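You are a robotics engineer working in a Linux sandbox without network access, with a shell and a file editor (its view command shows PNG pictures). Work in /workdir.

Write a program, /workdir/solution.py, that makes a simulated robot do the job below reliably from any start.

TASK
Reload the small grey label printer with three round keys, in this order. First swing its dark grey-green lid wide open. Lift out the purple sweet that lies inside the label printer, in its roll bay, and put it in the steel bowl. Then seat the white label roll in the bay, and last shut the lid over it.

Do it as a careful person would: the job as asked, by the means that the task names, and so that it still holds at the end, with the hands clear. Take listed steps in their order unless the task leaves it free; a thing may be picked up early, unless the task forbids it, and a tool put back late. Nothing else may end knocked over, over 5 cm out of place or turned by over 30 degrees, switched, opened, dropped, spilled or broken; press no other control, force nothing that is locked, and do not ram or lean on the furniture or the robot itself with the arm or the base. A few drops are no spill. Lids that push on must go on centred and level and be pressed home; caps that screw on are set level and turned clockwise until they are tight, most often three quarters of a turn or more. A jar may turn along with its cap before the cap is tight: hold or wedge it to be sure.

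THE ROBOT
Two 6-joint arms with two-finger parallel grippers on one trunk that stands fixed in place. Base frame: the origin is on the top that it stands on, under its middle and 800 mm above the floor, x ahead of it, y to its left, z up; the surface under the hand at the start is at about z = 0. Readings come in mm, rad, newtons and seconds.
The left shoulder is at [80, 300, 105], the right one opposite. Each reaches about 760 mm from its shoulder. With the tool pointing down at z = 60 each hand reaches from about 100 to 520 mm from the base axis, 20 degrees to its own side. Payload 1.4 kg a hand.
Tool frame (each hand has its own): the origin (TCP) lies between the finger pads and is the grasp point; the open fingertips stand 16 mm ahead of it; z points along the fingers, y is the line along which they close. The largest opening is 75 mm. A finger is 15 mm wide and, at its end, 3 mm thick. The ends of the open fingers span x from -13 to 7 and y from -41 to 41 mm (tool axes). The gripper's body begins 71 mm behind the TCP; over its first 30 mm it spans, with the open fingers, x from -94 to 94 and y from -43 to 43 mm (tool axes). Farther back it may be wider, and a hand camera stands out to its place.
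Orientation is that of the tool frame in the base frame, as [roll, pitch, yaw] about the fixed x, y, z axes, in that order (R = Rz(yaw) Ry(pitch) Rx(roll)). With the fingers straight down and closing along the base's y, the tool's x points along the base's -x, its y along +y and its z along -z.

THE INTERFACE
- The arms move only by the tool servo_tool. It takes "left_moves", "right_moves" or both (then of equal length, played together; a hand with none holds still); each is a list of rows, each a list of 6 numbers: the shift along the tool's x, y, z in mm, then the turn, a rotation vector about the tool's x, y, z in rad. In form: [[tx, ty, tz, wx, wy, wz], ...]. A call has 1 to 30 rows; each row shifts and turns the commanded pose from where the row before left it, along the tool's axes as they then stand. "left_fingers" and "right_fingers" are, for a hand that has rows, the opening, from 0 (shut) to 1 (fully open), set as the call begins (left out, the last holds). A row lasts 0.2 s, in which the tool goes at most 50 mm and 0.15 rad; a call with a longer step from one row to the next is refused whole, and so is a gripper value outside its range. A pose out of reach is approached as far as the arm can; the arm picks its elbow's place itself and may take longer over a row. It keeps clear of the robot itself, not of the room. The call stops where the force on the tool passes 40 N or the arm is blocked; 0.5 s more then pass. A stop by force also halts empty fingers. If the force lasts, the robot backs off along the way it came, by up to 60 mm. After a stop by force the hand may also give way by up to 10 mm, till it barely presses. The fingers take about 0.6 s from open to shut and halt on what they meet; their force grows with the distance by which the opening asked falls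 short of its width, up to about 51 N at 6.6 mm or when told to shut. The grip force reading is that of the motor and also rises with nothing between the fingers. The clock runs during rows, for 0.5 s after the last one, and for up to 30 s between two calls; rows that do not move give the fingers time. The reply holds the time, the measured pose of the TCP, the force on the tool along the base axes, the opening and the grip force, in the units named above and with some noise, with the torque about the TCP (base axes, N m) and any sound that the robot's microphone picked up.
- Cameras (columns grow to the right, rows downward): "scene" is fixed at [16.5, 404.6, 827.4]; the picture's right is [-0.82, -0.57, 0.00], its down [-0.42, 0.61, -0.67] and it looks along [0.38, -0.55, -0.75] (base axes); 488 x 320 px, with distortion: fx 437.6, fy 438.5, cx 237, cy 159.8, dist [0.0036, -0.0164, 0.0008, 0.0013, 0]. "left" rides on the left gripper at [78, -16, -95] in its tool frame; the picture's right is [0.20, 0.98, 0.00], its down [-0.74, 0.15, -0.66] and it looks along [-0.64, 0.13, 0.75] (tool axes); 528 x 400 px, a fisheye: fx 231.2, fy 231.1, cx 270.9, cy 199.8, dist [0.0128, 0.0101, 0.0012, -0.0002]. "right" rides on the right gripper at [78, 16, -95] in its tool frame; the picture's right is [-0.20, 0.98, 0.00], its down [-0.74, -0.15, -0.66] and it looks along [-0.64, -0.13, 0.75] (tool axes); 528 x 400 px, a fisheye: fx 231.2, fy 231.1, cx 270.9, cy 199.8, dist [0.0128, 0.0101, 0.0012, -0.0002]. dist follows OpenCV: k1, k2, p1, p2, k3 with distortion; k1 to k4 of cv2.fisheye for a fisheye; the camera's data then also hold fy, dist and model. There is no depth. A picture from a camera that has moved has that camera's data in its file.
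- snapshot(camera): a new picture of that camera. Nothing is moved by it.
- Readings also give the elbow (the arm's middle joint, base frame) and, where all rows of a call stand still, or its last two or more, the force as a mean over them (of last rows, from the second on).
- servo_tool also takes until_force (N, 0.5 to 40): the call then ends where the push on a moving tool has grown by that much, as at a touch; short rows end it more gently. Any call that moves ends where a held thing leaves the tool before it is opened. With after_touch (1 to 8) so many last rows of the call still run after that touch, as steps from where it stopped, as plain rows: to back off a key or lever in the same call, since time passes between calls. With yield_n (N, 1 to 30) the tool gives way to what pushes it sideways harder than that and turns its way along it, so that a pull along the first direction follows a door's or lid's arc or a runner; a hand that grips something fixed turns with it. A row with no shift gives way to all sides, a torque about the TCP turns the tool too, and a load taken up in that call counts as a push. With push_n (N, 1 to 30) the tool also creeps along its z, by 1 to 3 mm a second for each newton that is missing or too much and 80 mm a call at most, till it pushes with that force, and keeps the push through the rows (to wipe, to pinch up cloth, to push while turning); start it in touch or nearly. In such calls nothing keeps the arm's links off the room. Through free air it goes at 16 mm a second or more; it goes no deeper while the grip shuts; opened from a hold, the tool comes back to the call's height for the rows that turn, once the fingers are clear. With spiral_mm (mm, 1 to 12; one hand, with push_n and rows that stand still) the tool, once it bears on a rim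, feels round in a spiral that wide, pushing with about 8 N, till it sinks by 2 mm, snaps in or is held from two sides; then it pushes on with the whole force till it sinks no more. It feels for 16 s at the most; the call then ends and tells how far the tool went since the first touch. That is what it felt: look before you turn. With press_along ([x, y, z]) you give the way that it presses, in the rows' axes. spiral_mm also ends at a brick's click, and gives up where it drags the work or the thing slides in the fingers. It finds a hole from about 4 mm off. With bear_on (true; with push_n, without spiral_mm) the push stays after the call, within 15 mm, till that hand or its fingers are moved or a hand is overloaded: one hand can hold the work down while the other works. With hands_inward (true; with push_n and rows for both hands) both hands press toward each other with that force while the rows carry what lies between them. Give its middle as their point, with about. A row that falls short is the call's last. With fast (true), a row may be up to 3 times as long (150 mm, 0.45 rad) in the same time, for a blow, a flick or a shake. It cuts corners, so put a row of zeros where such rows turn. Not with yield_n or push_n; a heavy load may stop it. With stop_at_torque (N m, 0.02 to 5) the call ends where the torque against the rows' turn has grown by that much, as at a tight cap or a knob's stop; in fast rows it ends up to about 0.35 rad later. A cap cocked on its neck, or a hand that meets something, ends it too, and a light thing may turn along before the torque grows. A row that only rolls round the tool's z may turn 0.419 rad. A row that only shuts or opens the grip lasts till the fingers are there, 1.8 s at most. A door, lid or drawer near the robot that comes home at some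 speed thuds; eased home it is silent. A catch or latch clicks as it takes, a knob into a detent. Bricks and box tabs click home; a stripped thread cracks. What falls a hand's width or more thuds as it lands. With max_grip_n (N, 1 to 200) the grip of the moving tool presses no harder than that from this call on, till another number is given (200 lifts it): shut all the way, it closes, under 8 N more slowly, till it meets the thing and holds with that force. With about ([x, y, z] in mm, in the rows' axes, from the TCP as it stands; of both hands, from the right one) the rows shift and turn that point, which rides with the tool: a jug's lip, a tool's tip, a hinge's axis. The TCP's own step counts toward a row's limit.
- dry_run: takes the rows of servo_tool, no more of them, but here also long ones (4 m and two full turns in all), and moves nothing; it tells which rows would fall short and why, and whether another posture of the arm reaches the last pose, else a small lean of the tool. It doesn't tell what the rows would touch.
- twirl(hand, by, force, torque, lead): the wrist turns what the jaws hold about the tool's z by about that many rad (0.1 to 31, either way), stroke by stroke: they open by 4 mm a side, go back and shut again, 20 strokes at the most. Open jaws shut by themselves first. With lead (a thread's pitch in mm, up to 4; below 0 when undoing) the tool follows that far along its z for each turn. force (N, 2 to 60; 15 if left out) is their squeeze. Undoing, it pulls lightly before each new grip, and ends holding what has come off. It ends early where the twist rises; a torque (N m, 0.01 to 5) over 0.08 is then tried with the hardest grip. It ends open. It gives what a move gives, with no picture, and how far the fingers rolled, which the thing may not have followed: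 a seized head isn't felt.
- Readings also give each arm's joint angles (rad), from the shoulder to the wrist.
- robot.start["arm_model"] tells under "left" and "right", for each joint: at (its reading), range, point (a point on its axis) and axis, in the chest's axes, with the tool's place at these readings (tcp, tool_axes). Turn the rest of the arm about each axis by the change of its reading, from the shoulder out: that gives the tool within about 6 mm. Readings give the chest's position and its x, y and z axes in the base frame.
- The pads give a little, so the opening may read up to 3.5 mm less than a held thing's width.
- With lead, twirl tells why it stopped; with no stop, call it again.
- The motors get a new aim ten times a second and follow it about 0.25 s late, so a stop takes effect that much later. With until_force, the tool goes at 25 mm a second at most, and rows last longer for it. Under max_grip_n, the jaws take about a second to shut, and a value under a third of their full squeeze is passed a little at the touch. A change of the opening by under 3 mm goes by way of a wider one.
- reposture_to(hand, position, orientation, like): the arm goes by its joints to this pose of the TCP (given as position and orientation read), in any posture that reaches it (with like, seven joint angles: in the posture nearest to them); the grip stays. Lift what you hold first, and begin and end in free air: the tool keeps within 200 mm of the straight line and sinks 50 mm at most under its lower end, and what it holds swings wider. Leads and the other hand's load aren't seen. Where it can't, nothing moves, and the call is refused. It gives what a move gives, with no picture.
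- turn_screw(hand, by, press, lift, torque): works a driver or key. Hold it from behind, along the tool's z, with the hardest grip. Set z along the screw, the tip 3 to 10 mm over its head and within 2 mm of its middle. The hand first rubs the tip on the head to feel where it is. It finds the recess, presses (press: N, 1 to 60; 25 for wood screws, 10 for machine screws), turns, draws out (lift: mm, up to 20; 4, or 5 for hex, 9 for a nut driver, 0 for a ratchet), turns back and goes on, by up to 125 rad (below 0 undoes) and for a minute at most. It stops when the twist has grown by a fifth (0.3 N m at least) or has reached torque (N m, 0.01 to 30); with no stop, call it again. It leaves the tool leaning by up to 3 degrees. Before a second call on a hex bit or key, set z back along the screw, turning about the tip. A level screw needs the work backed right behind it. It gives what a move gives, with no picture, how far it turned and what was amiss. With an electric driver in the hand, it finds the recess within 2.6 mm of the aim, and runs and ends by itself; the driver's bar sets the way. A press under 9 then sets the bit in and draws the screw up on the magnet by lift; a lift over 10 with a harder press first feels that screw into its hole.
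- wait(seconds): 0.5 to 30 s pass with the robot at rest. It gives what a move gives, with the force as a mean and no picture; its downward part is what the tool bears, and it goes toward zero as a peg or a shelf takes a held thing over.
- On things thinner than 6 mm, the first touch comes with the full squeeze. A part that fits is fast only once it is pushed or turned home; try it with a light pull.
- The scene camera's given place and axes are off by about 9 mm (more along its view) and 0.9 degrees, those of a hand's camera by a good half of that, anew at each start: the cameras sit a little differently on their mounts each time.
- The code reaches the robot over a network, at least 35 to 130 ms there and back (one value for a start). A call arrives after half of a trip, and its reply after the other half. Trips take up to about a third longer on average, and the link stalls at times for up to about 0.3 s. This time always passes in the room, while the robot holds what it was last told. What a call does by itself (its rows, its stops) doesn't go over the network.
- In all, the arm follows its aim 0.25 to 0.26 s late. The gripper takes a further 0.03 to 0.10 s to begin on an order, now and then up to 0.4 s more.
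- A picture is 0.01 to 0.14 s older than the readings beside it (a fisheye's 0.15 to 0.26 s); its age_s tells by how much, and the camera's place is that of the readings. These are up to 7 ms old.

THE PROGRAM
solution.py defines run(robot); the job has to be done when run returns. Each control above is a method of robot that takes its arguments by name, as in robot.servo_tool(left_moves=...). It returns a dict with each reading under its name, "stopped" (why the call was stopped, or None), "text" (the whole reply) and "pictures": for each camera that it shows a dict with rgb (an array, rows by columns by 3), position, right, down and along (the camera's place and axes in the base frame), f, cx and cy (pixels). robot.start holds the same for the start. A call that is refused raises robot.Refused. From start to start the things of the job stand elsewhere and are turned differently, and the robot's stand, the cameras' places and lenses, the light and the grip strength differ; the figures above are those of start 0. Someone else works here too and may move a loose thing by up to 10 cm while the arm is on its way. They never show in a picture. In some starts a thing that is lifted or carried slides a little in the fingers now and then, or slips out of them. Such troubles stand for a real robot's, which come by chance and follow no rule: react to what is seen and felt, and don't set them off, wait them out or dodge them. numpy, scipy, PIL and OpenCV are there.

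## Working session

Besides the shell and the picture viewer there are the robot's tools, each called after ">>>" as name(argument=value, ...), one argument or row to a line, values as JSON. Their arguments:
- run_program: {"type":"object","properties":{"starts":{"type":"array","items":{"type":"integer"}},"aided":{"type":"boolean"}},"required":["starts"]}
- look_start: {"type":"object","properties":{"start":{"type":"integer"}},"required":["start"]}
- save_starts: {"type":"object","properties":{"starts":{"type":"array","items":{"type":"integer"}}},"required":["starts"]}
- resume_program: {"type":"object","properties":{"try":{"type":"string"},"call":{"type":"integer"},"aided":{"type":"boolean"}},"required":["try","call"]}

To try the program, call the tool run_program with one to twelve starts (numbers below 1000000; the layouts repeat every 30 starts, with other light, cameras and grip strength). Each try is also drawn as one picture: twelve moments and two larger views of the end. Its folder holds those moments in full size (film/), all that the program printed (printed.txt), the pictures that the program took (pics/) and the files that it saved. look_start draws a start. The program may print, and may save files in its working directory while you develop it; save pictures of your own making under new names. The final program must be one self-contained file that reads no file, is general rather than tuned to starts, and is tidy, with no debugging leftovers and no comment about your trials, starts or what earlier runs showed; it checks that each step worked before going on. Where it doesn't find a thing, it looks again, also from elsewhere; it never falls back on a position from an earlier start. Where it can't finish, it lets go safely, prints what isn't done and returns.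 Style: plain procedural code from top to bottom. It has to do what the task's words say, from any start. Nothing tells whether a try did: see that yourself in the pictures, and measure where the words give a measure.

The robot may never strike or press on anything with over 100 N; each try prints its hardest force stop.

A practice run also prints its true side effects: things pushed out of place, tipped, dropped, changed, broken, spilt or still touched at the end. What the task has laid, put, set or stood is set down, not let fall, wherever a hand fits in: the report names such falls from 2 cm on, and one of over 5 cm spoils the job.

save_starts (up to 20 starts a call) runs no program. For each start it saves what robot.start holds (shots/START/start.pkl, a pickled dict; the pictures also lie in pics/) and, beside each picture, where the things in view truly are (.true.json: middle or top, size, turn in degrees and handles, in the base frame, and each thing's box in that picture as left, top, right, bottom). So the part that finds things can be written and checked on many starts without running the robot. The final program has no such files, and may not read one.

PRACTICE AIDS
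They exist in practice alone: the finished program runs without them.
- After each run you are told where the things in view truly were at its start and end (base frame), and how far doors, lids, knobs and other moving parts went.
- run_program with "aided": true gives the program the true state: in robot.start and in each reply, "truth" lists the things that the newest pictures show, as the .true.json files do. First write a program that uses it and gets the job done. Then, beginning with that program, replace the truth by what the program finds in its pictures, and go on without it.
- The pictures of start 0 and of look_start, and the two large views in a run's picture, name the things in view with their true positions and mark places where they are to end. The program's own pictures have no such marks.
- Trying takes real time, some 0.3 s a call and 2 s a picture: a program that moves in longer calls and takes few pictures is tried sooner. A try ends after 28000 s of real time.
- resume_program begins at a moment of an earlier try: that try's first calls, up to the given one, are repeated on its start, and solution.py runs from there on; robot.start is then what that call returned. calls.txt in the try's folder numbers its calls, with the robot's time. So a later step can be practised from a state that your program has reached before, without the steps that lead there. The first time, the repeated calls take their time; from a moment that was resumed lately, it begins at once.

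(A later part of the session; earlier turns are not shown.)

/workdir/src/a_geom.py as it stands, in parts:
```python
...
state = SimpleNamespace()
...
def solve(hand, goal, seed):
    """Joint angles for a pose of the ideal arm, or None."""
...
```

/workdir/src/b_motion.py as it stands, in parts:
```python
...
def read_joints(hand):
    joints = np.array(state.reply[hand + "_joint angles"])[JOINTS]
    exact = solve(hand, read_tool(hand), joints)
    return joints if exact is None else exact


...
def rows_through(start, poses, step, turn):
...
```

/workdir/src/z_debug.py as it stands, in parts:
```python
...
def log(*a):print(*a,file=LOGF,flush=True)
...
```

View /workdir/m0.png

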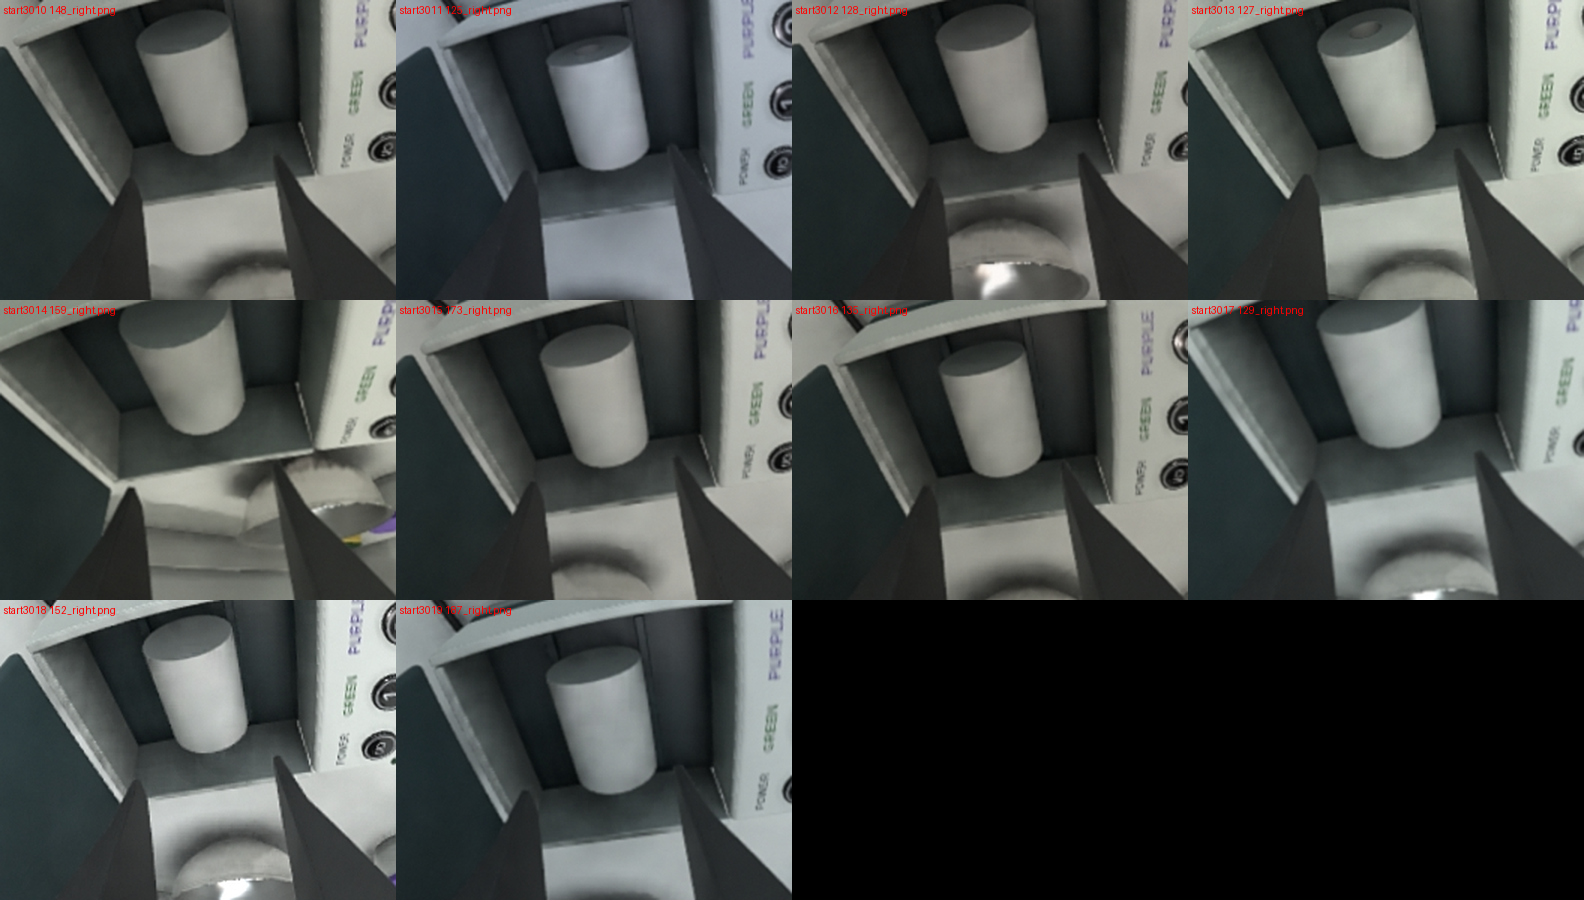

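View /workdir/runs/026_start3019/film.png

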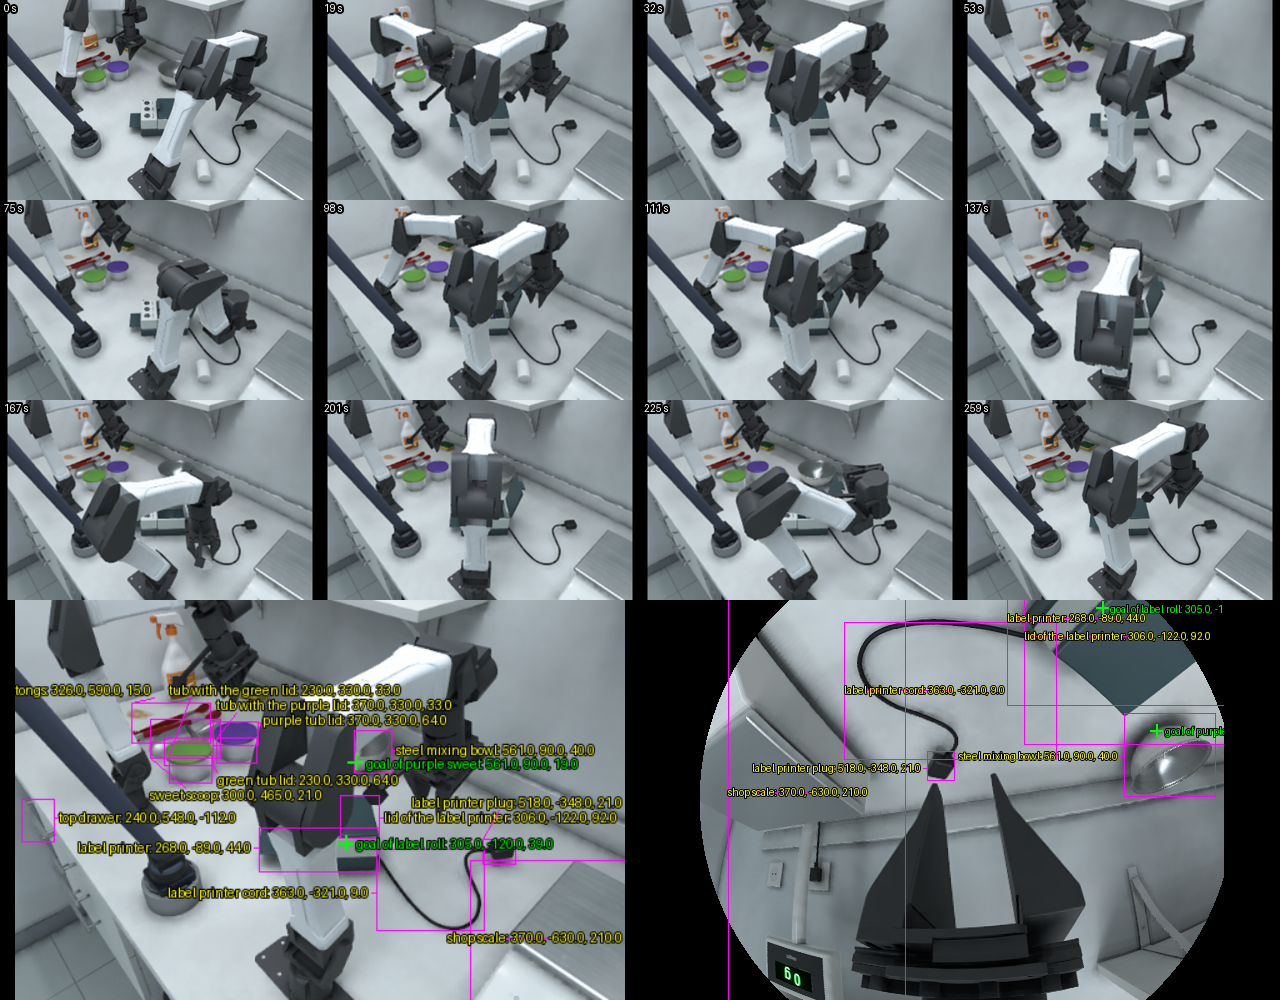

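```bash
cd /workdir && cat src/b_motion.py
```

```text
# ---------------------------------------------------------------- moving

def read_tool(hand):
    angles = state.reply[hand + "_orientation"]
    return pose(state.reply[hand + "_position"], Rotation.from_euler("xyz", angles).as_matrix())


def read_joints(hand):
    joints = np.array(state.reply[hand + "_joint angles"])[JOINTS]
    exact = solve(hand, read_tool(hand), joints)
    return joints if exact is None else exact


def tool_now(hand):
    return true_tool(hand, read_joints(hand))


def width(hand):
    return state.reply[hand + "_gripper_width"]


def rows_through(start, poses, step, turn):
    rows = []
    for goal in poses:
        change = gap(goal, start)
        count = int(max(np.linalg.norm(change[:3]) / step, np.linalg.norm(change[3:]) / turn)) + 1
        for _ in range(count):
            axes = start[:3, :3]
            rows.append([*(change[:3] @ axes / count), *np.radians(change[3:] @ axes / count)])
            start = nudge(start, change / count)
    return np.array(rows).tolist()


def play(hand, poses, step=40, turn=8, **options):
    """Command these poses, as the readings have them. False if the arm didn't get through."""
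    rows = rows_through(state.command[hand], poses, step, turn)
    for first in range(0, len(rows), 30):
        state.reply = state.robot.servo_tool(**{hand + "_moves": rows[first:first + 30]}, **options)
        if state.reply["stopped"] or "out of reach" in state.reply["text"]:
            state.command[hand], state.lead[hand] = read_tool(hand), np.zeros(6)
            return False
    state.command[hand] = poses[-1]
    return True


def set_fingers(hand, opening, force=200):
    rows = 2 if opening else 6
    return play(hand, [state.command[hand]] * rows, max_grip_n=force, **{hand + "_fingers": opening / FULL_OPENING})


def slide(hand, poses, step=15, turn=5):
    """Take the tool on straight lines through these true poses."""
    joints, commands = read_joints(hand), []
    for goal in poses:
        joints, margin = joints_for(hand, goal, joints)
        if margin < -0.5:
            return False
        commands.append(nudge(forward(hand, joints), state.lead[hand]))
    return play(hand, commands, step, turn)


def settle(hand, goal, tolerance=1.0, tries=3, most=15):
    """Let the command lead by as much as the soft joints trail it; a larger miss means a touch."""
    for _ in range(tries):
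        miss = gap(goal, tool_now(hand))
        if not tolerance < np.linalg.norm(miss[:3]) < most:
            break
        state.lead[hand] = np.clip(state.lead[hand] + miss * np.repeat([0.8, 0.5], 3), -8, 8)
        slide(hand, [goal])
    return np.linalg.norm(gap(goal, tool_now(hand))[:3]) < tolerance + 3


def rest_pose(hand):
    foot = state.arms[hand].points[0]
    return pose((foot[0] + 270, foot[1] - 15 * SIDE[hand], 200), pointing(0, 22))


def joint_path(corners):
    path = []
    for start, end in zip(corners, corners[1:]):
        count = int(np.abs(end - start).max() / 0.085) + 1
        if np.abs(end - start).max() > 1e-6:
            path += [start + (end - start) * share for share in np.arange(1, count + 1) / count]
    return path or [corners[-1]]


def detours(hand, joints):
    """Postures near this one: as it is, lifted by the shoulder, and drawn in toward the arm's foot."""
    lifted = [joints - (0, lift, 0, 0, 0, 0) for lift in (0, 0.15, 0.3, 0.45)]
    tool = true_tool(hand, joints)
    inward = rotation(Z_AXIS, bearing(hand, tool[:3, 3])) @ (-1, 0, 0.15)
    drawn = [joints_for(hand, pose(inward * distance) @ tool, joints) for distance in (80, 160)]
    return lifted + [posture for posture, margin in drawn if margin > 0.02]


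def route(hand, goal):
    """The shortest of some ways in joint space that keeps the hand and its load clear of things."""
    start, (end, margin) = read_joints(hand), joints_for(hand, goal)
    if margin < 0.02 or wrist_room(hand, end) < 0:
        return None
    points = np.vstack([hand_points(hand, width(hand)), state.load[hand]])

    @cache
    def rooms(*joints):
        return np.array([room(apply(true_tool(hand, np.array(joints)), points)), wrist_room(hand, np.array(joints))])

    rest = joints_for(hand, rest_pose(hand))[0]
    corners = [[start, first, *between, last, end]
               for first, between, last in product(detours(hand, start), ([], [rest]), detours(hand, end))]
    paths = sorted(map(joint_path, corners), key=len)
    for wanted in (25, 10):
        needed = np.min([(wanted, 0), rooms(*start) - 3, rooms(*end) - 3], 0)
        for path in paths:
            if all((rooms(*joints) > needed).all() for joints in path):
                return path
    return None


def passes(hand, poses):
    """Whether the robot would get through these poses without meeting itself."""
    poses = poses[::-1][::len(poses) // 25 + 1][::-1]
    rows = rows_through(state.command[hand], poses, 1000, 170)
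    return "fall short" not in state.robot.dry_run(**{hand + "_moves": rows})["text"]


def travel(hand, goal, then=(), step=40):
    """Go to a pose through free air, provided that the poses to follow can be reached too."""
    path = route(hand, goal)
    if path is None:
        return False
    poses = [forward(hand, joints) for joints in path]
    if not passes(hand, poses + [forward(hand, joints_for(hand, later)[0]) for later in then]):
        return False
    state.lead[hand] = np.zeros(6)
    return play(hand, poses + poses[-1:], step)


def park(hand):
    return any(travel(hand, rest_pose(hand)) for _ in range(3))


def face(hand, point, distance, turns=(0,), lean=0, tilts=(20, 30, 10, 40, 0, 50)):
    """Point the fingers at a place from some distance, which brings it into the camera's view.
    Only the space between the arms is known to be free, so the hand stays within that."""
    point = np.clip(point, (-np.inf, -state.aside, 0), (np.inf, state.aside, np.inf))
    for extra, tilt, turn in product((0, 30), tilts, turns):
        goal = backed(pose(point, pointing(bearing(hand, point) + turn, tilt, lean)), distance + extra)
        if (abs(backed(goal, 150)[1, 3]) < state.aside + 15 and reach_margin(hand, [goal]) > 0.05
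                and hand_room(hand, [goal], width(hand)) > 20 and travel(hand, goal)):
            return True
    return False
```

```bash
cd /workdir && cat src/e_job.py
```

```text
# ---------------------------------------------------------------- looking about

def sweep_points(hand, distances, turns, height):
    foot = state.arms[hand].points[0] * (1, 1, 0)
    return [foot + rotation(Z_AXIS, -SIDE[hand] * turn) @ (distance, 0, height)
            for distance in distances for turn in turns]


def look_at_printer(hand, lids):
    """Find the printer anew, with its lid at one of these angles; if need be from elsewhere, or with the other hand."""
    others = [other for other in HANDS if other != hand]
    for looking, turn in product([hand, *others], (0, 25, -25)):
        use(looking)
        if face(looking, apply(printer_frame(), (0, 10, 88)), 115, [turn]) and see_printer(take_view(looking), lids):
            use(hand)
            return
        lids = list(dict.fromkeys([*lids, 0, LID_WIDE]))
    raise Stuck("the printer can't be made out")


def find_printer():
    for hand in HANDS:
        for point in sweep_points(hand, (370, 480), (50, 25, 75, 0), 88):
            if face(hand, point, 130):
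                view = take_view(hand)
                calibrate_mount(view)
                if see_printer(view):
                    return hand
        park(hand)
    raise Stuck("the printer wasn't found")


def calibrate(hand):
    """Look at the printer from several sides, so that this arm's errors become known."""
    good = 0
    for turn, lean in ((0, 0), (-35, -20), (35, 20), (-15, 10), (15, -10), (0, 0)):
        if good < 3 and face(hand, apply(printer_frame(), (0, 10, 88)), 115, [turn], lean):
            view = take_view(hand)
            calibrate_mount(view)
            good += see_printer(view)
    if good < 2:
        raise Stuck(f"the {hand} hand's camera doesn't make out the printer")


def use(hand):
    """Get the other hand out of the way."""
    if state.busy not in (None, hand):
        park(state.busy)
    state.busy = hand


def hands_for(point):
    """Both hands, the nearer one first."""
    return sorted(HANDS, key=lambda hand: np.linalg.norm(point - state.arms[hand].points[0]))


def sightings(find, looks):
    """Look from one place after the other, and yield each hand that sees the thing, with the thing."""
    for hand, point, distance, turn in looks:
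        use(hand)
        if face(hand, point, distance, [turn]):
            thing = find(take_view(hand))
            if thing is not None:
                yield hand, thing


def confirmed(find, looks, rise, distance):
    """A faint outline may be a chance match: a second look, steeply from above, has to show it at the same place."""
    for hand, thing in sightings(find, looks):
        for turns in ((15, -15, 45, -45), (-30, 30, 0, 60), (0, 30, -30, -60)):
            if not face(hand, thing.middle + (0, 0, rise), distance, np.multiply(turns, SIDE[hand]), 0, STEEP_TILTS):
                continue
            before, thing = thing, find(take_view(hand))
            if thing is None:
                break
            if thing.score > 0.3 and np.linalg.norm(thing.middle - before.middle) < 20:
                return thing
    return None


# ---------------------------------------------------------------- the lid

def fin_pose(side, tilt, angle, standoff=0):
    """The tool's pose for pinching the lid's fin from one side, with the lid at this angle."""
    turn = pointing(90 + 90 * side, tilt)
    corner = np.array([side * (standoff - 10), FIN_Y, LID_TOP + 2 + standoff / 5])
    return printer_frame() @ lid_frame(angle) @ pose(corner - turn @ (7.4, 0, TIP), turn)


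def fin_entry(side, tilt, angle):
    """Where the hand waits beside the fin; by an open lid, far enough out to pass its edge."""
    return fin_pose(side, tilt + angle / 12, angle, 55 + angle / 4)


def plan_swing(opening):
    """The hand, side and tilt with which the arm can follow the lid's arc, and the arc's end."""
    plans = []
    for hand, side, tilt in product(HANDS, (1, -1), range(55, 82, 2)):
        for end in range(LID_WIDE, LID_OPEN, -3) if opening else [0]:
            arc = [fin_pose(side, tilt, angle) for angle in np.linspace(state.lid, end, 5)]
            margin = reach_margin(hand, [fin_entry(side, tilt, state.lid), *arc, fin_entry(side, tilt, end)])
            if margin > 0.025:
                plans.append((end + 100 * min(margin, 0.08) - tilt / 5, hand, side, tilt, end))
                break
    return max(plans)[1:] if plans else None


def check_lid(hand):
    """Find the printer and its lid's angle anew; from beside its fin a shut lid shows only its edge."""
    lids = [state.lid, 0] if state.lid > 5 else [0]
    doubt_printer(2, 1)
    if state.lid < 45 or not see_printer(take_view(hand), lids):
        look_at_printer(hand, lids)


def reach_fin(opening):
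    """Bring a hand beside the fin, and return the plan for the swing."""
    for _ in range(5):
        plan = plan_swing(opening)
        if plan is None:
            raise Stuck("the lid's arc is out of reach")
        hand, side, tilt, _ = plan
        use(hand)
        set_fingers(hand, 30)
        entry = fin_entry(side, tilt, state.lid)
        if state.lid > 45:
            travel(hand, entry)
        check_lid(hand)
        if np.abs(gap(fin_entry(side, tilt, state.lid), entry)).max() < 10:
            if np.abs(gap(tool_now(hand), entry)).max() < 10 or travel(hand, entry):
                return plan
    raise Stuck("the lid's fin can't be reached")


def swing_lid(opening):
    hand, side, tilt, end = reach_fin(opening)
    start = state.lid
    near, grip = fin_pose(side, tilt, start, 25), fin_pose(side, tilt, start)
    if slide(hand, [fin_entry(side, tilt, start), near]) and settle(hand, near) and slide(hand, [grip], 8):
        settle(hand, grip, 1.5, 1, 4)
        set_fingers(hand, 0, 30)
        if 2.5 < width(hand) < 9:
            eased = (1 - np.cos(np.linspace(0, np.pi, 28)[1:])) / 2
            arcs = [start + (max(end, 9) - start) * eased] + ([] if opening else [np.linspace(9, 0.5, 24)])
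            for arc in arcs:
                slide(hand, [fin_pose(side, tilt, angle) for angle in arc], turn=8)
            held = inverse(printer_frame()) @ tool_now(hand)
            state.lid = max(0, -heading(held[1:3, 1] * -side))
        set_fingers(hand, 30)
    slide(hand, [fin_pose(side, tilt, state.lid, 25), fin_entry(side, tilt, state.lid)])
    check_lid(hand)


def open_lid():
    for _ in range(4):
        if state.lid < LID_OPEN:
            swing_lid(True)
    if state.lid < LID_OPEN:
        raise Stuck("the lid doesn't stay open")


def shut_lid():
    for _ in range(4):
        if state.lid > 2:
            swing_lid(False)
    if state.lid > 2:
        raise Stuck("the lid doesn't shut")


# ---------------------------------------------------------------- picking up

def go_to_best(hand, choices, opening, plenty):
    """Of (cost, way) pairs, travel to the first pose of the way with the most room that can be followed."""
    ranked = []
    for cost, way in choices:
        between = [nudge(end, gap(start, end) / 3) for start, end in zip(way, way[1:])]
        space = hand_room(hand, way + between, opening)
        if space > 1:
            ranked.append((cost - min(space, plenty), len(ranked), way))
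    tried = 0
    for _, _, way in sorted(ranked):
        if tried < 80 and reach_margin(hand, way) > 0.04:
            tried += 1
            inward = pose(rotation(Z_AXIS, bearing(hand, way[-1][:3, 3])) @ (-7, 0, -3)) @ way[-1]
            if travel(hand, way[0], [*way[1:], inward], 25 if len(state.load[hand]) else 40):
                return way
    return None


def approach(hand, thing, find, ways, opening):
    """Go to where the best way to a thing begins, and return that way, set right by a new look; or None."""
    use(hand)
    set_fingers(hand, opening)
    for _ in range(4):
        way = go_to_best(hand, ways(hand, thing), opening, 12)
        if way is None:
            return None
        view = take_view(hand)
        if on_printer(thing.middle):
            doubt_printer(1, 0.5)
            see_printer(view)
        seen, before = find(view), thing_frame(thing)
        if seen is None or np.linalg.norm(seen.middle - thing.middle) > 30:
            return None
        thing.middle, thing.yaw, thing.view = seen.middle, thing.yaw + wrapped(seen.yaw - thing.yaw, 180), view
        change = gap(thing_frame(thing), before)
        if np.linalg.norm(change[:3]) < 8 and abs(change[5]) < 6:
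            return [thing_frame(thing) @ inverse(before) @ tool for tool in way]
    return None


def pick_up(hand, thing, way, size, force):
    """Grip a thing at the end of this way and lift it. Returns its pose in the tool's frame, or None."""
    (above, grasp), opening = way, width(hand)
    near = backed(grasp, 28)
    if slide(hand, [above, near]) and settle(hand, near) and slide(hand, [grasp], 8):
        settle(hand, grasp, 1.2, 1, 4)
        set_fingers(hand, 0, force)
        if size - 4 < width(hand) < size + 6:
            held = inverse(tool_now(hand)) @ thing_frame(thing)
            held[1, 3] = 0
            state.origin[hand] = grasp
            state.load[hand] = apply(held, list(product((-30, 0, 30), (-size / 2, size / 2), (-size / 2, size / 2))))
            slide(hand, [backed(grasp, 5, 12), backed(grasp, 60, 15)], 10)
            if holds(hand, size):
                return held
    let_go(hand, opening)
    slide(hand, [above])
    return None


def put_back(hand):
    """Set down what the hand holds where it was taken."""
    origin = state.origin[hand]
    if origin is not None and width(hand) > 12 and travel(hand, backed(origin, 60, 15), step=25):
        slide(hand, [backed(origin, 5, 12), origin], 8)
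        let_go(hand, width(hand) + 12)
        slide(hand, [backed(origin, 70)])


def holds(hand, size):
    return width(hand) > size - 8


def let_go(hand, opening):
    set_fingers(hand, opening)
    state.load[hand], state.origin[hand] = np.zeros((0, 3)), None


def on_printer(point):
    x, y, _ = apply(inverse(printer_frame()), point)
    return abs(x) < 62 and abs(y) < 112


# ---------------------------------------------------------------- the sweet

def locate_bowl(hints=()):
    looks = [(state.bowl_hand, point + (0, 0, 40), 190, 0) for point in hints]
    for distance, hand in product((450, 330), HANDS):
        looks += [(hand, point, 190, 0) for point in sweep_points(hand, (distance,), (15, 40, 0), 40)]
    bowl = confirmed(find_bowl, looks, 50, 130)
    if bowl is None:
        raise Stuck("the bowl wasn't found")
    state.bowl = bowl.middle


def locate_sweet(hand, lost_at):
    bay = apply(printer_frame(), (0, BAY_MIDDLE, 50))
    front = wrapped(state.estimate[32] + 90 - bearing(hand, bay))
    looks = [(hand, bay, 115, np.clip(front + turn, -60, 60)) for turn in (0, 30)]
    around = [(hand, point, 170, 0) for point in sweep_points(hand, (350, 220, 450), (30, 55, 5, 80), 0)]
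    under = [(hand, lost_at * (1, 1, 0), 170, 0)] if lost_at is not None else []
    looks = looks[:1] + under + looks[1:] + [(hand, state.bowl + (0, 0, 10), 140, 0)] + around
    return next(sightings(find_sweet, looks), (hand, None))[1]


def sweet_ways(hand, sweet):
    """Ways to pinch the sweet across its width, each with a cost. Its edges are thin, so the pinch has to be
    square and deep; the fingertips keep off the ribs."""
    choices = []
    tips = [(x, side * (SWEET_OPENING / 2 + 3), z) for x, z in ((-13, 8), (-7, TIP), (0, TIP), (7.5, TIP))
            for side in (-1, 1)]
    for flip, skew, ahead, tilt, lean in product((0, 180), range(-15, 16, 5), (1, 3, 5), range(5, 45, 3), (0, -8, 8)):
        yaw = sweet.yaw + flip + skew
        if abs(wrapped(yaw - bearing(hand, sweet.middle))) < 110:
            tip = sweet.middle + rotation(Z_AXIS, yaw)[:, 0] * ahead
            tip[2] = max(2, tip[2] - 6.5) + 7 * np.sin(np.radians(tilt))
            grasp = backed(pose(tip, pointing(yaw, tilt, lean)), TIP)
            to_ribs = min(box_room(apply(inverse(printer_frame()) @ grasp, tips), *rib) for rib in RIBS)
            cost = abs(skew) / 5 + abs(ahead - 4) / 2 + 2 * abs(lean) + abs(tilt - 22) / 10 + 3 * max(0, 4 - to_ribs)
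            choices.append((cost, [backed(grasp, 70), grasp]))
    return choices


def in_bowl(sweet):
    return np.linalg.norm((sweet.middle - state.bowl)[:2]) < BOWL_RADIUS - 25


def bowl_ways(hand, held):
    """Ways to lay the sweet, nearly flat, on the middle of the bowl's floor."""
    choices = []
    upright = rotation(Z_AXIS, -heading(-held[0, :3])) @ held[:3, :3].T
    for turn, tilt in product((0, -20, 20, -40, 40), (0, 5, -5, 10, 15, 20, 25)):
        axes = rotation(Z_AXIS, bearing(hand, state.bowl) + turn) @ rotation(Y_AXIS, -tilt) @ upright
        middle = np.r_[state.bowl[:2], BOWL_FLOOR + SWEET_HEIGHT / 2 + 4 + abs(tilt) / 3 + state.bowl[2] / 2]
        place = pose(middle - axes @ held[:3, 3], axes)
        choices.append((abs(turn) / 20 + abs(tilt) / 4, [backed(place, 40, 60), place]))
    return choices


def put_in_bowl(hand, held):
    for _ in range(4):
        way = go_to_best(hand, bowl_ways(hand, held), SWEET_WIDTH, 15)
        if not holds(hand, SWEET_WIDTH):
            return False
        bowl = None if way is None else find_bowl(take_view(hand))
        if bowl is None or np.linalg.norm(bowl.middle - state.bowl) > 18:
            locate_bowl([state.bowl])
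            continue
        above, place = (pose((bowl.middle - state.bowl) * (1, 1, 0.5)) @ tool for tool in way)
        near, state.bowl = backed(place, 0, 15), bowl.middle
        if slide(hand, [above, near]) and settle(hand, near, 1.5) and slide(hand, [place], 5):
            let_go(hand, 40)
            slide(hand, [near, above])
            return True
        slide(hand, [above])
    if holds(hand, SWEET_WIDTH):
        raise Stuck("the bowl can't be reached")
    return False


def move_sweet():
    hand, lost_at = state.bowl_hand, None
    sweet = locate_sweet(hand, lost_at)
    for _ in range(8):
        if sweet is None:
            raise Stuck("the sweet wasn't found")
        if in_bowl(sweet):
            return
        way = approach(hand, sweet, find_sweet, sweet_ways, SWEET_OPENING)
        held = None if way is None else pick_up(hand, sweet, way, SWEET_WIDTH, 18)
        placed = held is not None and put_in_bowl(hand, held)
        sweet = find_sweet(take_view(hand)) if placed else None
        if sweet is None:
            lost_at = tool_now(hand)[:3, 3]
            let_go(hand, FULL_OPENING)
            sweet = locate_sweet(hand, lost_at)
    if sweet is None or not in_bowl(sweet):
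        raise Stuck("the sweet can't be carried")


# ---------------------------------------------------------------- the roll

def locate_roll(hints):
    looks = [(hands_for(point)[0], point * (1, 1, 0), 150, 0) for point in hints]
    hands = sorted(HANDS, key=lambda hand: hand == state.bowl_hand)
    for hand, distance in product(hands, (230, 370)):
        looks += [(hand, point, 165, 0) for point in sweep_points(hand, (distance,), (35, 75, 0), 0)]
    for hand, distance in product(hands, (300, 200, 400, 500)):
        looks += [(hand, point, 125, 15 * SIDE[hand]) for point in sweep_points(hand, (distance,), (20, 55, 0, 90), 0)]
    return confirmed(find_roll, looks, 0, 100)


def outreach(hand, tools, roll):
    """How far the hand reaches low into the unknown space beyond the roll, out at the robot's side."""
    body = np.vstack([apply(tool, hand_points(hand, ROLL_OPENING)) for tool in tools])
    limit = max(SIDE[hand] * roll.middle[1] + 45, state.aside - 20)
    return max(0, np.minimum(SIDE[hand] * body[:, 1] - limit, 125 - body[:, 2]).max())


def roll_ways(hand, roll):
    """Ways to grip the roll across its axis, each with a cost."""
    choices = []
    for flip, tilt, lean in product((0, 180), range(-10, 40, 5), range(-30, 31, 10)):
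        if abs(wrapped(roll.yaw + flip - bearing(hand, roll.middle))) < 115:
            grasp = backed(pose(roll.middle, pointing(roll.yaw + flip, tilt, lean)), 6.5)
            cost = abs(tilt - 15) / 5 + max(0, 5 - tilt) + abs(lean) / 6 + outreach(hand, [grasp], roll) / 2
            choices.append((cost, [backed(grasp, 70), grasp]))
    return choices


def freeing_ways(hand, roll):
    """Ways to come down off the roll's freer end, clear of the cord over it, to slide in and grip that end,
    and to draw the roll out from under the cord. The fingers push the cord aside as little as they can."""
    choices, body, places = [], hand_points(hand, FREEING_OPENING), cord_pixels(roll.view)
    cord_points = np.vstack([at_height(roll.view, places, 2 * ROLL_RADIUS + rise) for rise in (2, 12, 22)])
    grip, off_end = X_AXIS * (ROLL_LENGTH / 2 - 6), X_AXIS * (ROLL_LENGTH / 2 + 13)
    for end in (0, 180) if len(places) else ():
        frame = thing_frame(roll) @ pose(turn=rotation(Z_AXIS, end))
        cord = apply(inverse(frame), cord_points) * (1, 1, 0)
        cord = cord[np.linalg.norm(cord, axis=1) < np.linalg.norm(cord, axis=1).min() + 50]
        normal = np.r_[np.linalg.eigh(np.cov(cord[:, :2].T))[1][:, 0], 0]
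        normal *= np.sign(normal[0])
        covered, edge = np.percentile(cord @ normal, (50, 98))
        draw = normal * (edge + 25 + np.abs(normal) @ (ROLL_LENGTH / 2, ROLL_RADIUS, 0))
        if room(apply(frame, [draw + (along, 0, 10) for along in (-30, 0, 30)])) < ROLL_RADIUS + 9:
            continue
        for yaw, tilt, lean in product((0, 180), range(-10, 50, 5), range(-20, 21, 10)):
            tool = backed(pose(turn=pointing(yaw, tilt, lean)), 9.5)
            points = apply(tool, body)
            overlap = edge - (points[(points[:, 2] > 10) & (points[:, 2] < 45)] @ normal).min()
            entry = off_end + normal * max(0, overlap + 5 - normal @ off_end)
            stations = entry + (0, 0, 70), entry, off_end, grip, grip + draw, grip + draw + (0, 0, 70)
            way = [frame @ pose(station) @ tool for station in stations]
            push = max(0, overlap - normal @ grip)
            if hand_room(hand, way, FREEING_OPENING) > 8:
                choices.append((covered / 5 + (push + outreach(hand, way, roll)) / 2 + abs(lean) / 10, way))
    return choices


def free_roll(hand, roll):
    way = approach(hand, roll, find_roll, freeing_ways, FREEING_OPENING)
    if way is None:
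        return
    above, entry, off_end, grasp, drawn, clear = way
    near, way_out = backed(entry, 0, 25), [above]
    if slide(hand, [above, near]) and settle(hand, near):
        way_out = [off_end, entry, above]
        if slide(hand, [entry, off_end, grasp], 6):
            settle(hand, grasp, 1.2, 1, 4)
            set_fingers(hand, 0, 25)
            if holds(hand, 2 * ROLL_RADIUS):
                slide(hand, [backed(grasp, 0, 2), backed(drawn, 0, 2), drawn], 5)
                way_out = [drawn, clear]
            set_fingers(hand, FREEING_OPENING)
    slide(hand, way_out, 10)


def in_bay(roll):
    x, y, z = apply(inverse(printer_frame()), roll.middle)
    return (abs(x) < 25 and abs(y - BAY_MIDDLE) < 9 and abs(z - BAY_FLOOR - ROLL_RADIUS) < 6
            and abs(wrapped(roll.yaw - state.estimate[32], 180)) < 12)


def bay_ways(held):
    """Ways to lower the roll, level and across the printer, between the bay's ribs."""
    choices = []
    level = np.degrees(np.arctan(held[2, 0] / -held[0, 0]))
    for yaw, extra, swing, lean in product((0, 180), (0, 4, 8, 12, 16, 20), (0, 10, 20), (0, -8, 8)):
        way = []
        for rise, tilt in ((70, extra + swing), (35, extra + swing / 2), (0.5 + extra / 2, extra)):
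            axes = pointing(yaw, level + tilt, lean)
            middle = np.array([0, BAY_MIDDLE, BAY_FLOOR + ROLL_RADIUS + rise])
            way.append(printer_frame() @ pose(middle - axes @ held[:3, 3], axes))
        choices.append((extra + swing / 5 + abs(lean) / 4, way))
    return choices


def put_in_bay(hand, held):
    for _ in range(5):
        way = go_to_best(hand, bay_ways(held), 54, 12)
        if not holds(hand, 2 * ROLL_RADIUS):
            return False
        view, before, was_held = take_view(hand), printer_frame(), held
        doubt_printer(1, 0.5)
        if not see_printer(view):
            way = None
            look_at_printer(hand, [state.lid, 0])
        if state.lid < LID_OPEN:
            put_back(hand)
            break
        held = roll_in_hand(view, held)
        moved = np.r_[gap(printer_frame(), before), gap(held, was_held)]
        if way is not None and np.abs(moved).max() < 4:
            above, lower, seat = (printer_frame() @ inverse(before) @ tool for tool in way)
            if slide(hand, [above, lower], 10) and settle(hand, lower) and slide(hand, [seat], 6):
                let_go(hand, 54)
                state.seated = True
                slide(hand, [lower, above])
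                return True
            slide(hand, [lower, above])
    if holds(hand, 2 * ROLL_RADIUS):
        raise Stuck("the bay can't be reached")
    return False


def seat_roll():
    roll = locate_roll([])
    for attempt in range(10):
        if roll is None:
            raise Stuck("the roll wasn't found")
        if in_bay(roll):
            return
        open_lid()
        hand, placed = hands_for(roll.middle)[attempt % 4 == 3], False
        way = None if under_cord(roll) else approach(hand, roll, find_roll, roll_ways, ROLL_OPENING)
        if under_cord(roll):
            free_roll(hand, roll)
        elif way is not None:
            held = pick_up(hand, roll, way, 2 * ROLL_RADIUS, 25)
            placed = held is not None and put_in_bay(hand, held)
        hints = [tool_now(hand)[:3, 3], roll.middle]
        roll = find_roll(take_view(hand)) if placed else None
        if roll is None or not in_bay(roll):
            let_go(hand, FULL_OPENING)
            look_at_printer(hand, [state.lid, 0])
            roll = locate_roll(hints)
    if roll is None or not in_bay(roll):
        raise Stuck("the roll can't be seated")


# ---------------------------------------------------------------- the job

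def begin(robot):
    state.robot, state.reply = robot, robot.start
    state.arms = {hand: arm_model(robot.start, hand) for hand in HANDS}
    state.aside = state.arms["left"].points[0][1]
    state.estimate, state.doubt = np.zeros(33), np.diag(np.array(ARM_DOUBT * 2 + [0] * 3) ** 2)
    state.command = {hand: read_tool(hand) for hand in HANDS}
    state.lead = {hand: np.zeros(6) for hand in HANDS}
    state.load = {hand: np.zeros((0, 3)) for hand in HANDS}
    state.origin = {hand: None for hand in HANDS}
    state.lid = state.bowl = state.bowl_hand = state.busy = None
    state.seated = False


def survey():
    for hand in HANDS:
        park(hand)
    state.busy = find_printer()
    calibrate(state.busy)
    others = [hand for hand in HANDS if hand != state.busy]
    locate_bowl()
    state.bowl_hand = hands_for(state.bowl)[0]
    use(others[0])
    calibrate(others[0])


def withdraw(hand):
    """Leave the hand empty and clear of everything."""
    put_back(hand)
    if state.origin[hand] is None and width(hand) < 12:
        set_fingers(hand, 30)
    park(hand)


def run(robot):
    begin(robot)
    steps = [("find the printer and the bowl", survey), ("open the lid", open_lid),
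             ("put the sweet in the bowl", move_sweet), ("seat the roll", seat_roll), ("shut the lid", shut_lid)]
    try:
        while steps:
            steps[0][1]()
            steps.pop(0)
        print("Done: the sweet is in the bowl, the roll is seated and the lid is shut.")
    except (Stuck, robot.Refused) as reason:
        print(f"Stopped: {reason}. Not done: {'; '.join(name for name, _ in steps)}.")
    for hand in sorted(HANDS, key=lambda hand: hand != state.busy):
        try:
            withdraw(hand)
        except robot.Refused as reason:
            print(f"The {hand} hand can't withdraw: {reason}")
```

```bash
cd /workdir && cat src/z_debug.py; cat mk.sh lg.sh; cat src/a_geom.py
```

```text
import pickle,time,sys,traceback
np.set_printoptions(precision=1,suppress=True,linewidth=200)
TRUTH={};VIEWS=[];LOGF=open('log.txt','w')
def log(*a):print(*a,file=LOGF,flush=True)
def _note(r):
    for t in r.get('truth',[]):TRUTH[t['name']]=t
def _f(r):
    if isinstance(r,SimpleNamespace):return ' '.join('%s=%s'%(k,np.round(v,1)) for k,v in vars(r).items() if k in('middle','yaw'))+(' s%.2f'%r.score if hasattr(r,'score') else '')+(' CORD' if getattr(r,'cord',None) is not None else '')
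    if isinstance(r,np.ndarray) and r.shape==(4,4):return 'P%s z%s'%(r[:3,3],(r[:3,2]*100).round())
    if isinstance(r,list):return '[%d %s]'%(len(r),_f(r[-1]) if r and isinstance(r[-1],np.ndarray) else '')
    if callable(r):return r.__name__
    return str(np.round(r,1)) if isinstance(r,(float,np.ndarray)) else str(r)[:100]
def take_view(hand):
    r=state.robot.snapshot(camera=hand);_note(r);v=make_view(hand,r['pictures'][hand]);v.truth=r.get('truth',[])
    v.by=[f.name for f in traceback.extract_stack()[-8:-1] if f.name!='w'];v.n=len(VIEWS);v.clock=state.reply['clock'];v.load=len(state.load[hand])
    v.st=SimpleNamespace(lid=state.lid,bowl=state.bowl,seated=state.seated,estimate=state.estimate.copy(),doubt=state.doubt.copy())
    VIEWS.append(v);log('  view',v.n,hand,v.by[-3:],'t',v.clock,'lid true',TRUTH.get('lid of the label printer',{}).get('now'));return v
def _wrap(name,extra=None,args=True):
    f=globals()[name]
    def w(*a,**k):
        t=time.process_time();r=f(*a,**k);log(name,*([_f(x) for x in a if not hasattr(x,'rgb')] if args else ()),'->',_f(r),extra(*a) if extra else '','(%.1fs)'%(time.process_time()-t) if time.process_time()-t>1 else '');return r
    w.__name__=name;globals()[name]=w
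def _mv(hand,*a):
    r=state.reply;ex=[l for l in r['text'].split('\n') if not l.startswith(('clock','left_','right_','chest','stops so')) and 'allow a turn' not in l]
    return 't%.1f e%s F%s w%.1f/%.0f %s'%(r['clock'],gap(read_tool(hand),nudge(state.command[hand],-state.lead[hand])),np.round(r[hand+'_ft_force']),width(hand),r[hand+'_finger_force'],ex or '')
for _n in('slide','settle','travel','set_fingers'):_wrap(_n,_mv)
_tp=trust_printer
def trust_printer(v,fit):
    r=_tp(v,fit)
    if r:v.fit=fit
    return r
_wrap('see_printer',lambda v,*a:'%.2f n%d lid %.1f (%.2f) %s'%(v.fit.share,v.fit.count,v.fit.lid,v.fit.lid_share,state.estimate[30:]) if hasattr(v,'fit') else '',False)
def _tr(name):
    def f(v,*a):
        t=TRUTH.get(name);p=TRUTH.get('label printer')
        if not t or not p:return ''
        return 'TRUE %s %s'%(apply(printer_frame()@inverse(pose([*p['centre'][:2],0],rotation(Z_AXIS,p['yaw']))),t['centre']),t['yaw'])
    return f
for _n,_t in(('find_sweet','purple sweet'),('find_bowl','steel mixing bowl'),('find_roll','label roll')):_wrap(_n,_tr(_t),False)
for _n in('plan_swing','roll_in_hand','go_to_best','pick_up','free_roll','under_cord'):_wrap(_n,None,False)
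_run=run
def run(robot):
    _note(robot.start)
    try:_run(robot)
    except Exception:log(traceback.format_exc());print(traceback.format_exc()[-600:])
    log(state.estimate[:30].reshape(2,15))
    pickle.dump((state.arms,state.estimate,[{k:x for k,x in vars(v).items() if k not in('grey','free')} for v in VIEWS]),open('views.pkl','wb'))
#!/bin/bash
cd /workdir/src
join(){ python3 -c "import sys;print('\n\n\n'.join(open(f).read().strip('\n') for f in sys.argv[1:]))" "$@"; }
case $1 in
 debug) join a_geom.py b_motion.py c_printer.py d_things.py e_job.py z_debug.py $2;;
 final) join a_geom.py b_motion.py c_printer.py d_things.py e_job.py;;
esac > ../solution.py
python3 -m py_compile ../solution.py
#!/bin/bash
# lg.sh RUN [grep pattern]
f=$(ls -d /workdir/runs/$1* | tail -1)/log.txt
sed 's/ z\[[^]]*\]//g; s/  */ /g' $f | grep -v "^settle.*True" | grep -E "${2:-.}" | cut -c1-${3:-170}
"""Reload the label printer: lid open, sweet into the bowl, roll into the bay, lid shut.

Lengths are in mm, angles in degrees and joint angles in rad. A pose is a 4 x 4 matrix.
The printer's frame stands on the table under its middle, with y toward the hinge and z up.
The printer also serves as the target on which the arms and their cameras are calibrated.
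"""
from functools import cache
from itertools import product
from types import SimpleNamespace

import cv2
import numpy as np
from scipy.ndimage import map_coordinates
from scipy.spatial.transform import Rotation

HANDS = ("left", "right")
SIDE = {"left": 1, "right": -1}
JOINTS = [0, 1, 3, 4, 5, 6]
X_AXIS, Y_AXIS, Z_AXIS = np.eye(3)
FULL_OPENING = 75
TIP = 16
STEEP_TILTS = (-5, 0, 5, 10, 20, 30, 40, 50)

HINGE = np.array([0, 111, 89.0])
LID_TOP = 95.4
LID_OPEN, LID_WIDE = 88, 103
FIN_Y = 1.4
BAY_FLOOR = 39
BAY_MIDDLE = 50
SWEET_LENGTH, SWEET_WIDTH, SWEET_HEIGHT = 46, 24, 12
SWEET_OPENING = 32
ROLL_RADIUS, ROLL_LENGTH = 21.3, 60
ROLL_OPENING, FREEING_OPENING = 62, 52
BOWL_RADIUS, BOWL_MOUTH, BOWL_HEIGHT, BOWL_FLOOR = 95, 83.5, 79, 4

state = SimpleNamespace()


class Stuck(Exception):
    """A step can't be finished."""


# ---------------------------------------------------------------- geometry

def rotation(axis, degrees):
    return cv2.Rodrigues(np.asarray(axis, float) * np.radians(degrees))[0]


def pose(position=(0, 0, 0), turn=np.eye(3)):
    result = np.eye(4)
    result[:3, :3], result[:3, 3] = turn, position
    return result


def inverse(frame):
    return pose(-frame[:3, 3] @ frame[:3, :3], frame[:3, :3].T)


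def apply(frame, points):
    return np.asarray(points, float) @ frame[:3, :3].T + frame[:3, 3]


def unit(vectors):
    return vectors / (np.linalg.norm(vectors, axis=-1, keepdims=True) + 1e-12)


def gap(goal, start):
    """Shift and rotation vector from one pose to another."""
    turn = cv2.Rodrigues(goal[:3, :3] @ start[:3, :3].T)[0].ravel()
    return np.r_[goal[:3, 3] - start[:3, 3], np.degrees(turn)]


def nudge(frame, change):
    return pose(frame[:3, 3] + change[:3], rotation(change[3:6], 1) @ frame[:3, :3])


def backed(tool, distance, rise=0):
    """The tool's pose drawn back along its fingers, and raised."""
    return pose((0, 0, rise)) @ tool @ pose((0, 0, -distance))


def pointing(yaw, tilt, lean=0):
    """Fingers down, then tipped by tilt toward the heading yaw and leaning sideways."""
    return rotation(Z_AXIS, yaw) @ rotation(X_AXIS, lean) @ rotation(Y_AXIS, 180 - tilt)


def heading(vector):
    return np.degrees(np.arctan2(vector[1], vector[0]))


def wrapped(degrees, period=360):
    return (degrees + period / 2) % period - period / 2


def lid_frame(angle):
    return pose(HINGE, rotation(X_AXIS, -angle)) @ pose(-HINGE)


def slopes(function, values):
    """A function's value and its Jacobian."""
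    here = function(values)
    steps = np.eye(len(values)) * 1e-3
    return here, np.array([function(values + step) - here for step in steps]).T / 1e-3


# ---------------------------------------------------------------- arms and their calibration

# The estimate holds, for each arm: 6 joint offsets, the camera's shift and turn on its mount
# and a shift of the whole arm; and at its end the printer's x, y and yaw.
ARM_PART = {"left": slice(0, 15), "right": slice(15, 30)}
ARM_DOUBT = [1.2] * 3 + [4] * 3 + [5] * 3 + [0.4] * 3 + [4] * 3
MOUNT = {"left": pose((78, -16, -95), rotation((-34.35, -28.0, 74.75), 1)),
         "right": pose((78, 16, -95), rotation((-29.5, -36.25, 96.85), 1))}
# The outline, in x and z, of the air over the counter in which the wrists may move.
FREE_AIR = np.float32([(-600, -100), (725, -100), (725, 220), (535, 405), (490, 405), (490, 545), (385, 545),
                       (385, 1000), (-600, 1000)])


def arm_model(start, hand):
    model = start["arm_model"][hand]
    chest = pose(start["chest position"], np.array(start["chest axes"]).T)
    return SimpleNamespace(
        at=np.array(model["at"])[JOINTS],
        limits=np.array(model["range"])[JOINTS],
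        points=apply(chest, model["point"])[JOINTS],
        axes=unit(np.array(model["axis"])[JOINTS] @ chest[:3, :3].T),
        home=chest @ pose(model["tcp"], Rotation.from_matrix(np.array(model["tool_axes"]).T).as_matrix()))


def links(hand, joints):
    arm = state.arms[hand]
    frames = [np.eye(4)]
    for point, axis, angle in zip(arm.points, arm.axes, joints - arm.at):
        turn = cv2.Rodrigues(axis * angle)[0]
        frames.append(frames[-1] @ pose(point - turn @ point, turn))
    return np.array(frames[1:])


def forward(hand, joints):
    return links(hand, joints)[-1] @ state.arms[hand].home


def solve(hand, goal, seed):
    """Joint angles for a pose of the ideal arm, or None."""
    arm = state.arms[hand]
    joints = np.array(seed, float)
    for _ in range(25):
        frames = links(hand, joints)
        tool = frames[-1] @ arm.home
        miss = gap(goal, tool) * np.repeat([1 / 200, np.pi / 180], 3)
        if np.linalg.norm(miss) < 2e-4:
            return joints
        axes = np.einsum("nij,nj->ni", frames[:, :3, :3], arm.axes)
        points = np.einsum("nij,nj->ni", frames[:, :3, :3], arm.points) + frames[:, :3, 3]
        jacobian = np.vstack([np.cross(axes, tool[:3, 3] - points).T / 200, axes.T])
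        step = np.linalg.solve(jacobian.T @ jacobian + 1e-3 * np.eye(6), jacobian.T @ miss)
        joints += step * min(1, 0.5 / np.abs(step).max())
    return None


def arm_errors(hand, estimate):
    arm, part = state.arms[hand], estimate[ARM_PART[hand]]
    offsets = np.radians(part[:6])
    return offsets, part[12:] + arm.home[:3, 3] - forward(hand, arm.at + offsets)[:3, 3]


def true_tool(hand, joints, estimate=None):
    offsets, shift = arm_errors(hand, state.estimate if estimate is None else estimate)
    return pose(shift) @ forward(hand, joints + offsets)


def true_mount(hand, estimate):
    return nudge(MOUNT[hand], estimate[ARM_PART[hand]][6:12])


def printer_frame(estimate=None):
    x, y, yaw = (state.estimate if estimate is None else estimate)[30:]
    return pose((x, y, 0), rotation(Z_AXIS, yaw))


def bearing(hand, point):
    """The heading from the arm's foot to a point."""
    return heading(point - state.arms[hand].points[0])


def joints_for(hand, goal, seed=None):
    """The joint readings at which the tool truly has this pose, and their room to the limits."""
    arm = state.arms[hand]
    offsets, shift = arm_errors(hand, state.estimate)
    if seed is None:
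        seed = arm.at.copy()
        seed[0] += np.radians(bearing(hand, goal[:3, 3])) * arm.axes[0, 2]
    joints = solve(hand, pose(-shift) @ goal, seed + offsets)
    if joints is None:
        return seed, -1
    joints -= offsets
    return joints, min(np.min(joints - arm.limits[:, 0]), np.min(arm.limits[:, 1] - joints))


def wrist_room(hand, joints):
    """How far the wrist's motors stay from the things of the job, the wall and the shelves on it."""
    arm, frames = state.arms[hand], links(hand, joints)
    outward = arm.axes[4] * np.sign(arm.axes[4] @ (arm.points[4] - arm.points[3]))
    motors = apply(frames[3], [arm.points[3], arm.points[4] + 25 * outward])
    return min(room(motors), *(cv2.pointPolygonTest(FREE_AIR, (x, z), True) for x, _, z in motors.tolist())) - 45


def reach_margin(hand, poses):
    joints, least = None, np.inf
    for goal in poses:
        joints, margin = joints_for(hand, goal, joints)
        least = min(least, margin if wrist_room(hand, joints) > 3 else -1)
        if least < 0:
            break
    return least


def absorb(miss, noise, limit):
    """Kalman update toward miss(estimate) = 0; refused where it is too unlikely."""
    estimate = state.estimate
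    for _ in range(3):
        value, jacobian = slopes(miss, estimate)
        value = value + jacobian @ (state.estimate - estimate)
        weight = np.linalg.inv(jacobian @ state.doubt @ jacobian.T + noise)
        gain = state.doubt @ jacobian.T @ weight
        estimate = state.estimate - gain @ value
    if value @ weight @ value > limit:
        return False
    doubt = state.doubt - gain @ jacobian @ state.doubt
    state.estimate, state.doubt = estimate, (doubt + doubt.T) / 2
    return True


def doubt_printer(shift, turn):
    state.doubt[30:, 30:] += np.diag([shift, shift, turn]) ** 2


# ---------------------------------------------------------------- shapes and room between them

# The printer's boxes: low corner, high corner, and whether they are dark (0) or light (1).
CASE = [((-61, -65.7, 0), (61, 110, 42.1), 0),
        ((-59.8, -66.2, 42.1), (59.8, -6.4, 88), 1),
        ((55.2, -6.4, 42.1), (59.8, 111, 88), 1),
        ((-59.8, -6.4, 42.1), (-55.2, 111, 88), 1),
        ((-55.2, 106.3, 42.1), (55.2, 111, 88), 1),
        ((-40.2, -111.5, 35.3), (40.2, -65.7, 37.2), 0)]
LID = ((-59.4, -2.8, 89.75), (59.4, 109.2, LID_TOP), 0)
FIN = ((-27, -3.5, LID_TOP), (27, 6.5, 113), np.nan)
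KEYS = ((-50, -55, 88), (50, -32, 91), np.nan)
RIBS = [((-46, y, BAY_FLOOR), (46, y + 4, 47)) for y in (27, 69)]
BOWL_WALL = np.array([(r, np.interp(r, (45, 68, 85, 96), (2, 18, 48, 80))) for r in range(0, 97, 4)])


def printer_boxes(lid, fixed=()):
    return ([(*box, np.eye(4)) for box in CASE] + [(*box, lid_frame(lid)) for box in (LID, FIN)]
            + [(*box, np.eye(4)) for box in fixed])


def hand_points(hand, opening):
    """Points on the outside of the gripper and its camera, in the tool's frame."""
    fingers = [(x, side * (opening / 2 + thickness), z)
               for z, low, high, thickness in ((8, -11, 8, 4), (0, -17, 8, 5), (-10, -25, 9, 7), (-20, -33, 9, 10),
                                               (-30, -42, 10, 14), (-43, -60, 10, 20), (-52, -92, 10, 24))
               for x in np.linspace(low, high, 6) for side in (-1, 1)]
    plate = product(np.linspace(-94, 10, 9), np.linspace(-45, 45, 7), (-55, -70, -85))
    motor = [(-44 + 31 * np.cos(angle), 31 * np.sin(angle), z)
             for angle in np.arange(10) * np.pi / 5 for z in range(-200, -90, 20)]
    y = MOUNT[hand][1, 3]
    camera = [(88 + dx, y + dy, -108 + dz) for dx, dz in ((20, 0), (-20, 0), (0, 20), (0, -20)) for dy in (-16, 0, 16)]
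    bracket = [(x, y / 2, -115) for x in range(0, 70, 12)]
    return np.array([*fingers, *plate, *motor, *camera, *bracket], float)


def box_room(points, low, high):
    outside = np.maximum(low - points, points - high)
    return (np.linalg.norm(np.maximum(outside, 0), axis=1) + np.minimum(outside.max(1), 0)).min()


def room(points):
    """The least distance from these points to the table, the printer and the bowl."""
    least = points[:, 2].min()
    if state.lid is not None:
        local = apply(inverse(printer_frame()), points)
        for low, high, _, frame in printer_boxes(state.lid, [KEYS])[1:]:
            least = min(least, box_room(apply(inverse(frame), local), low, high))
    if state.bowl is not None:
        section = np.c_[np.linalg.norm(points[:, :2] - state.bowl[:2], axis=1), points[:, 2]]
        least = min(least, np.linalg.norm(section[:, None] - BOWL_WALL, axis=2).min())
    return least


def hand_room(hand, poses, opening):
    points = hand_points(hand, opening)
    return room(np.vstack([apply(tool, points) for tool in poses]))
```

```bash
cd /workdir && cat > src/x_dry.py <<'E'
def passes(hand, poses):
    poses = poses[::-1][::len(poses) // 25 + 1][::-1]
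    rows = rows_through(state.command[hand], poses, 1000, 170)
    text=state.robot.dry_run(**{hand + "_moves": rows})["text"]
    if "fall short" in text:
        log('DRY',len(rows),'joints',np.round(read_joints(hand),2).tolist(),'cmd',np.round(solve(hand,state.command[hand],read_joints(hand)),2).tolist(),text[:420].replace('\n',' '))
        j=read_joints(hand);js=[]
        for p in poses[:8]:
            k=solve(hand,p,j);j=j if k is None else k;js.append(np.round(j,2).tolist())
        log('   PATH',js)
    return "fall short" not in text
E
./mk.sh debug x_dry.py
```

```text
(no output)
```

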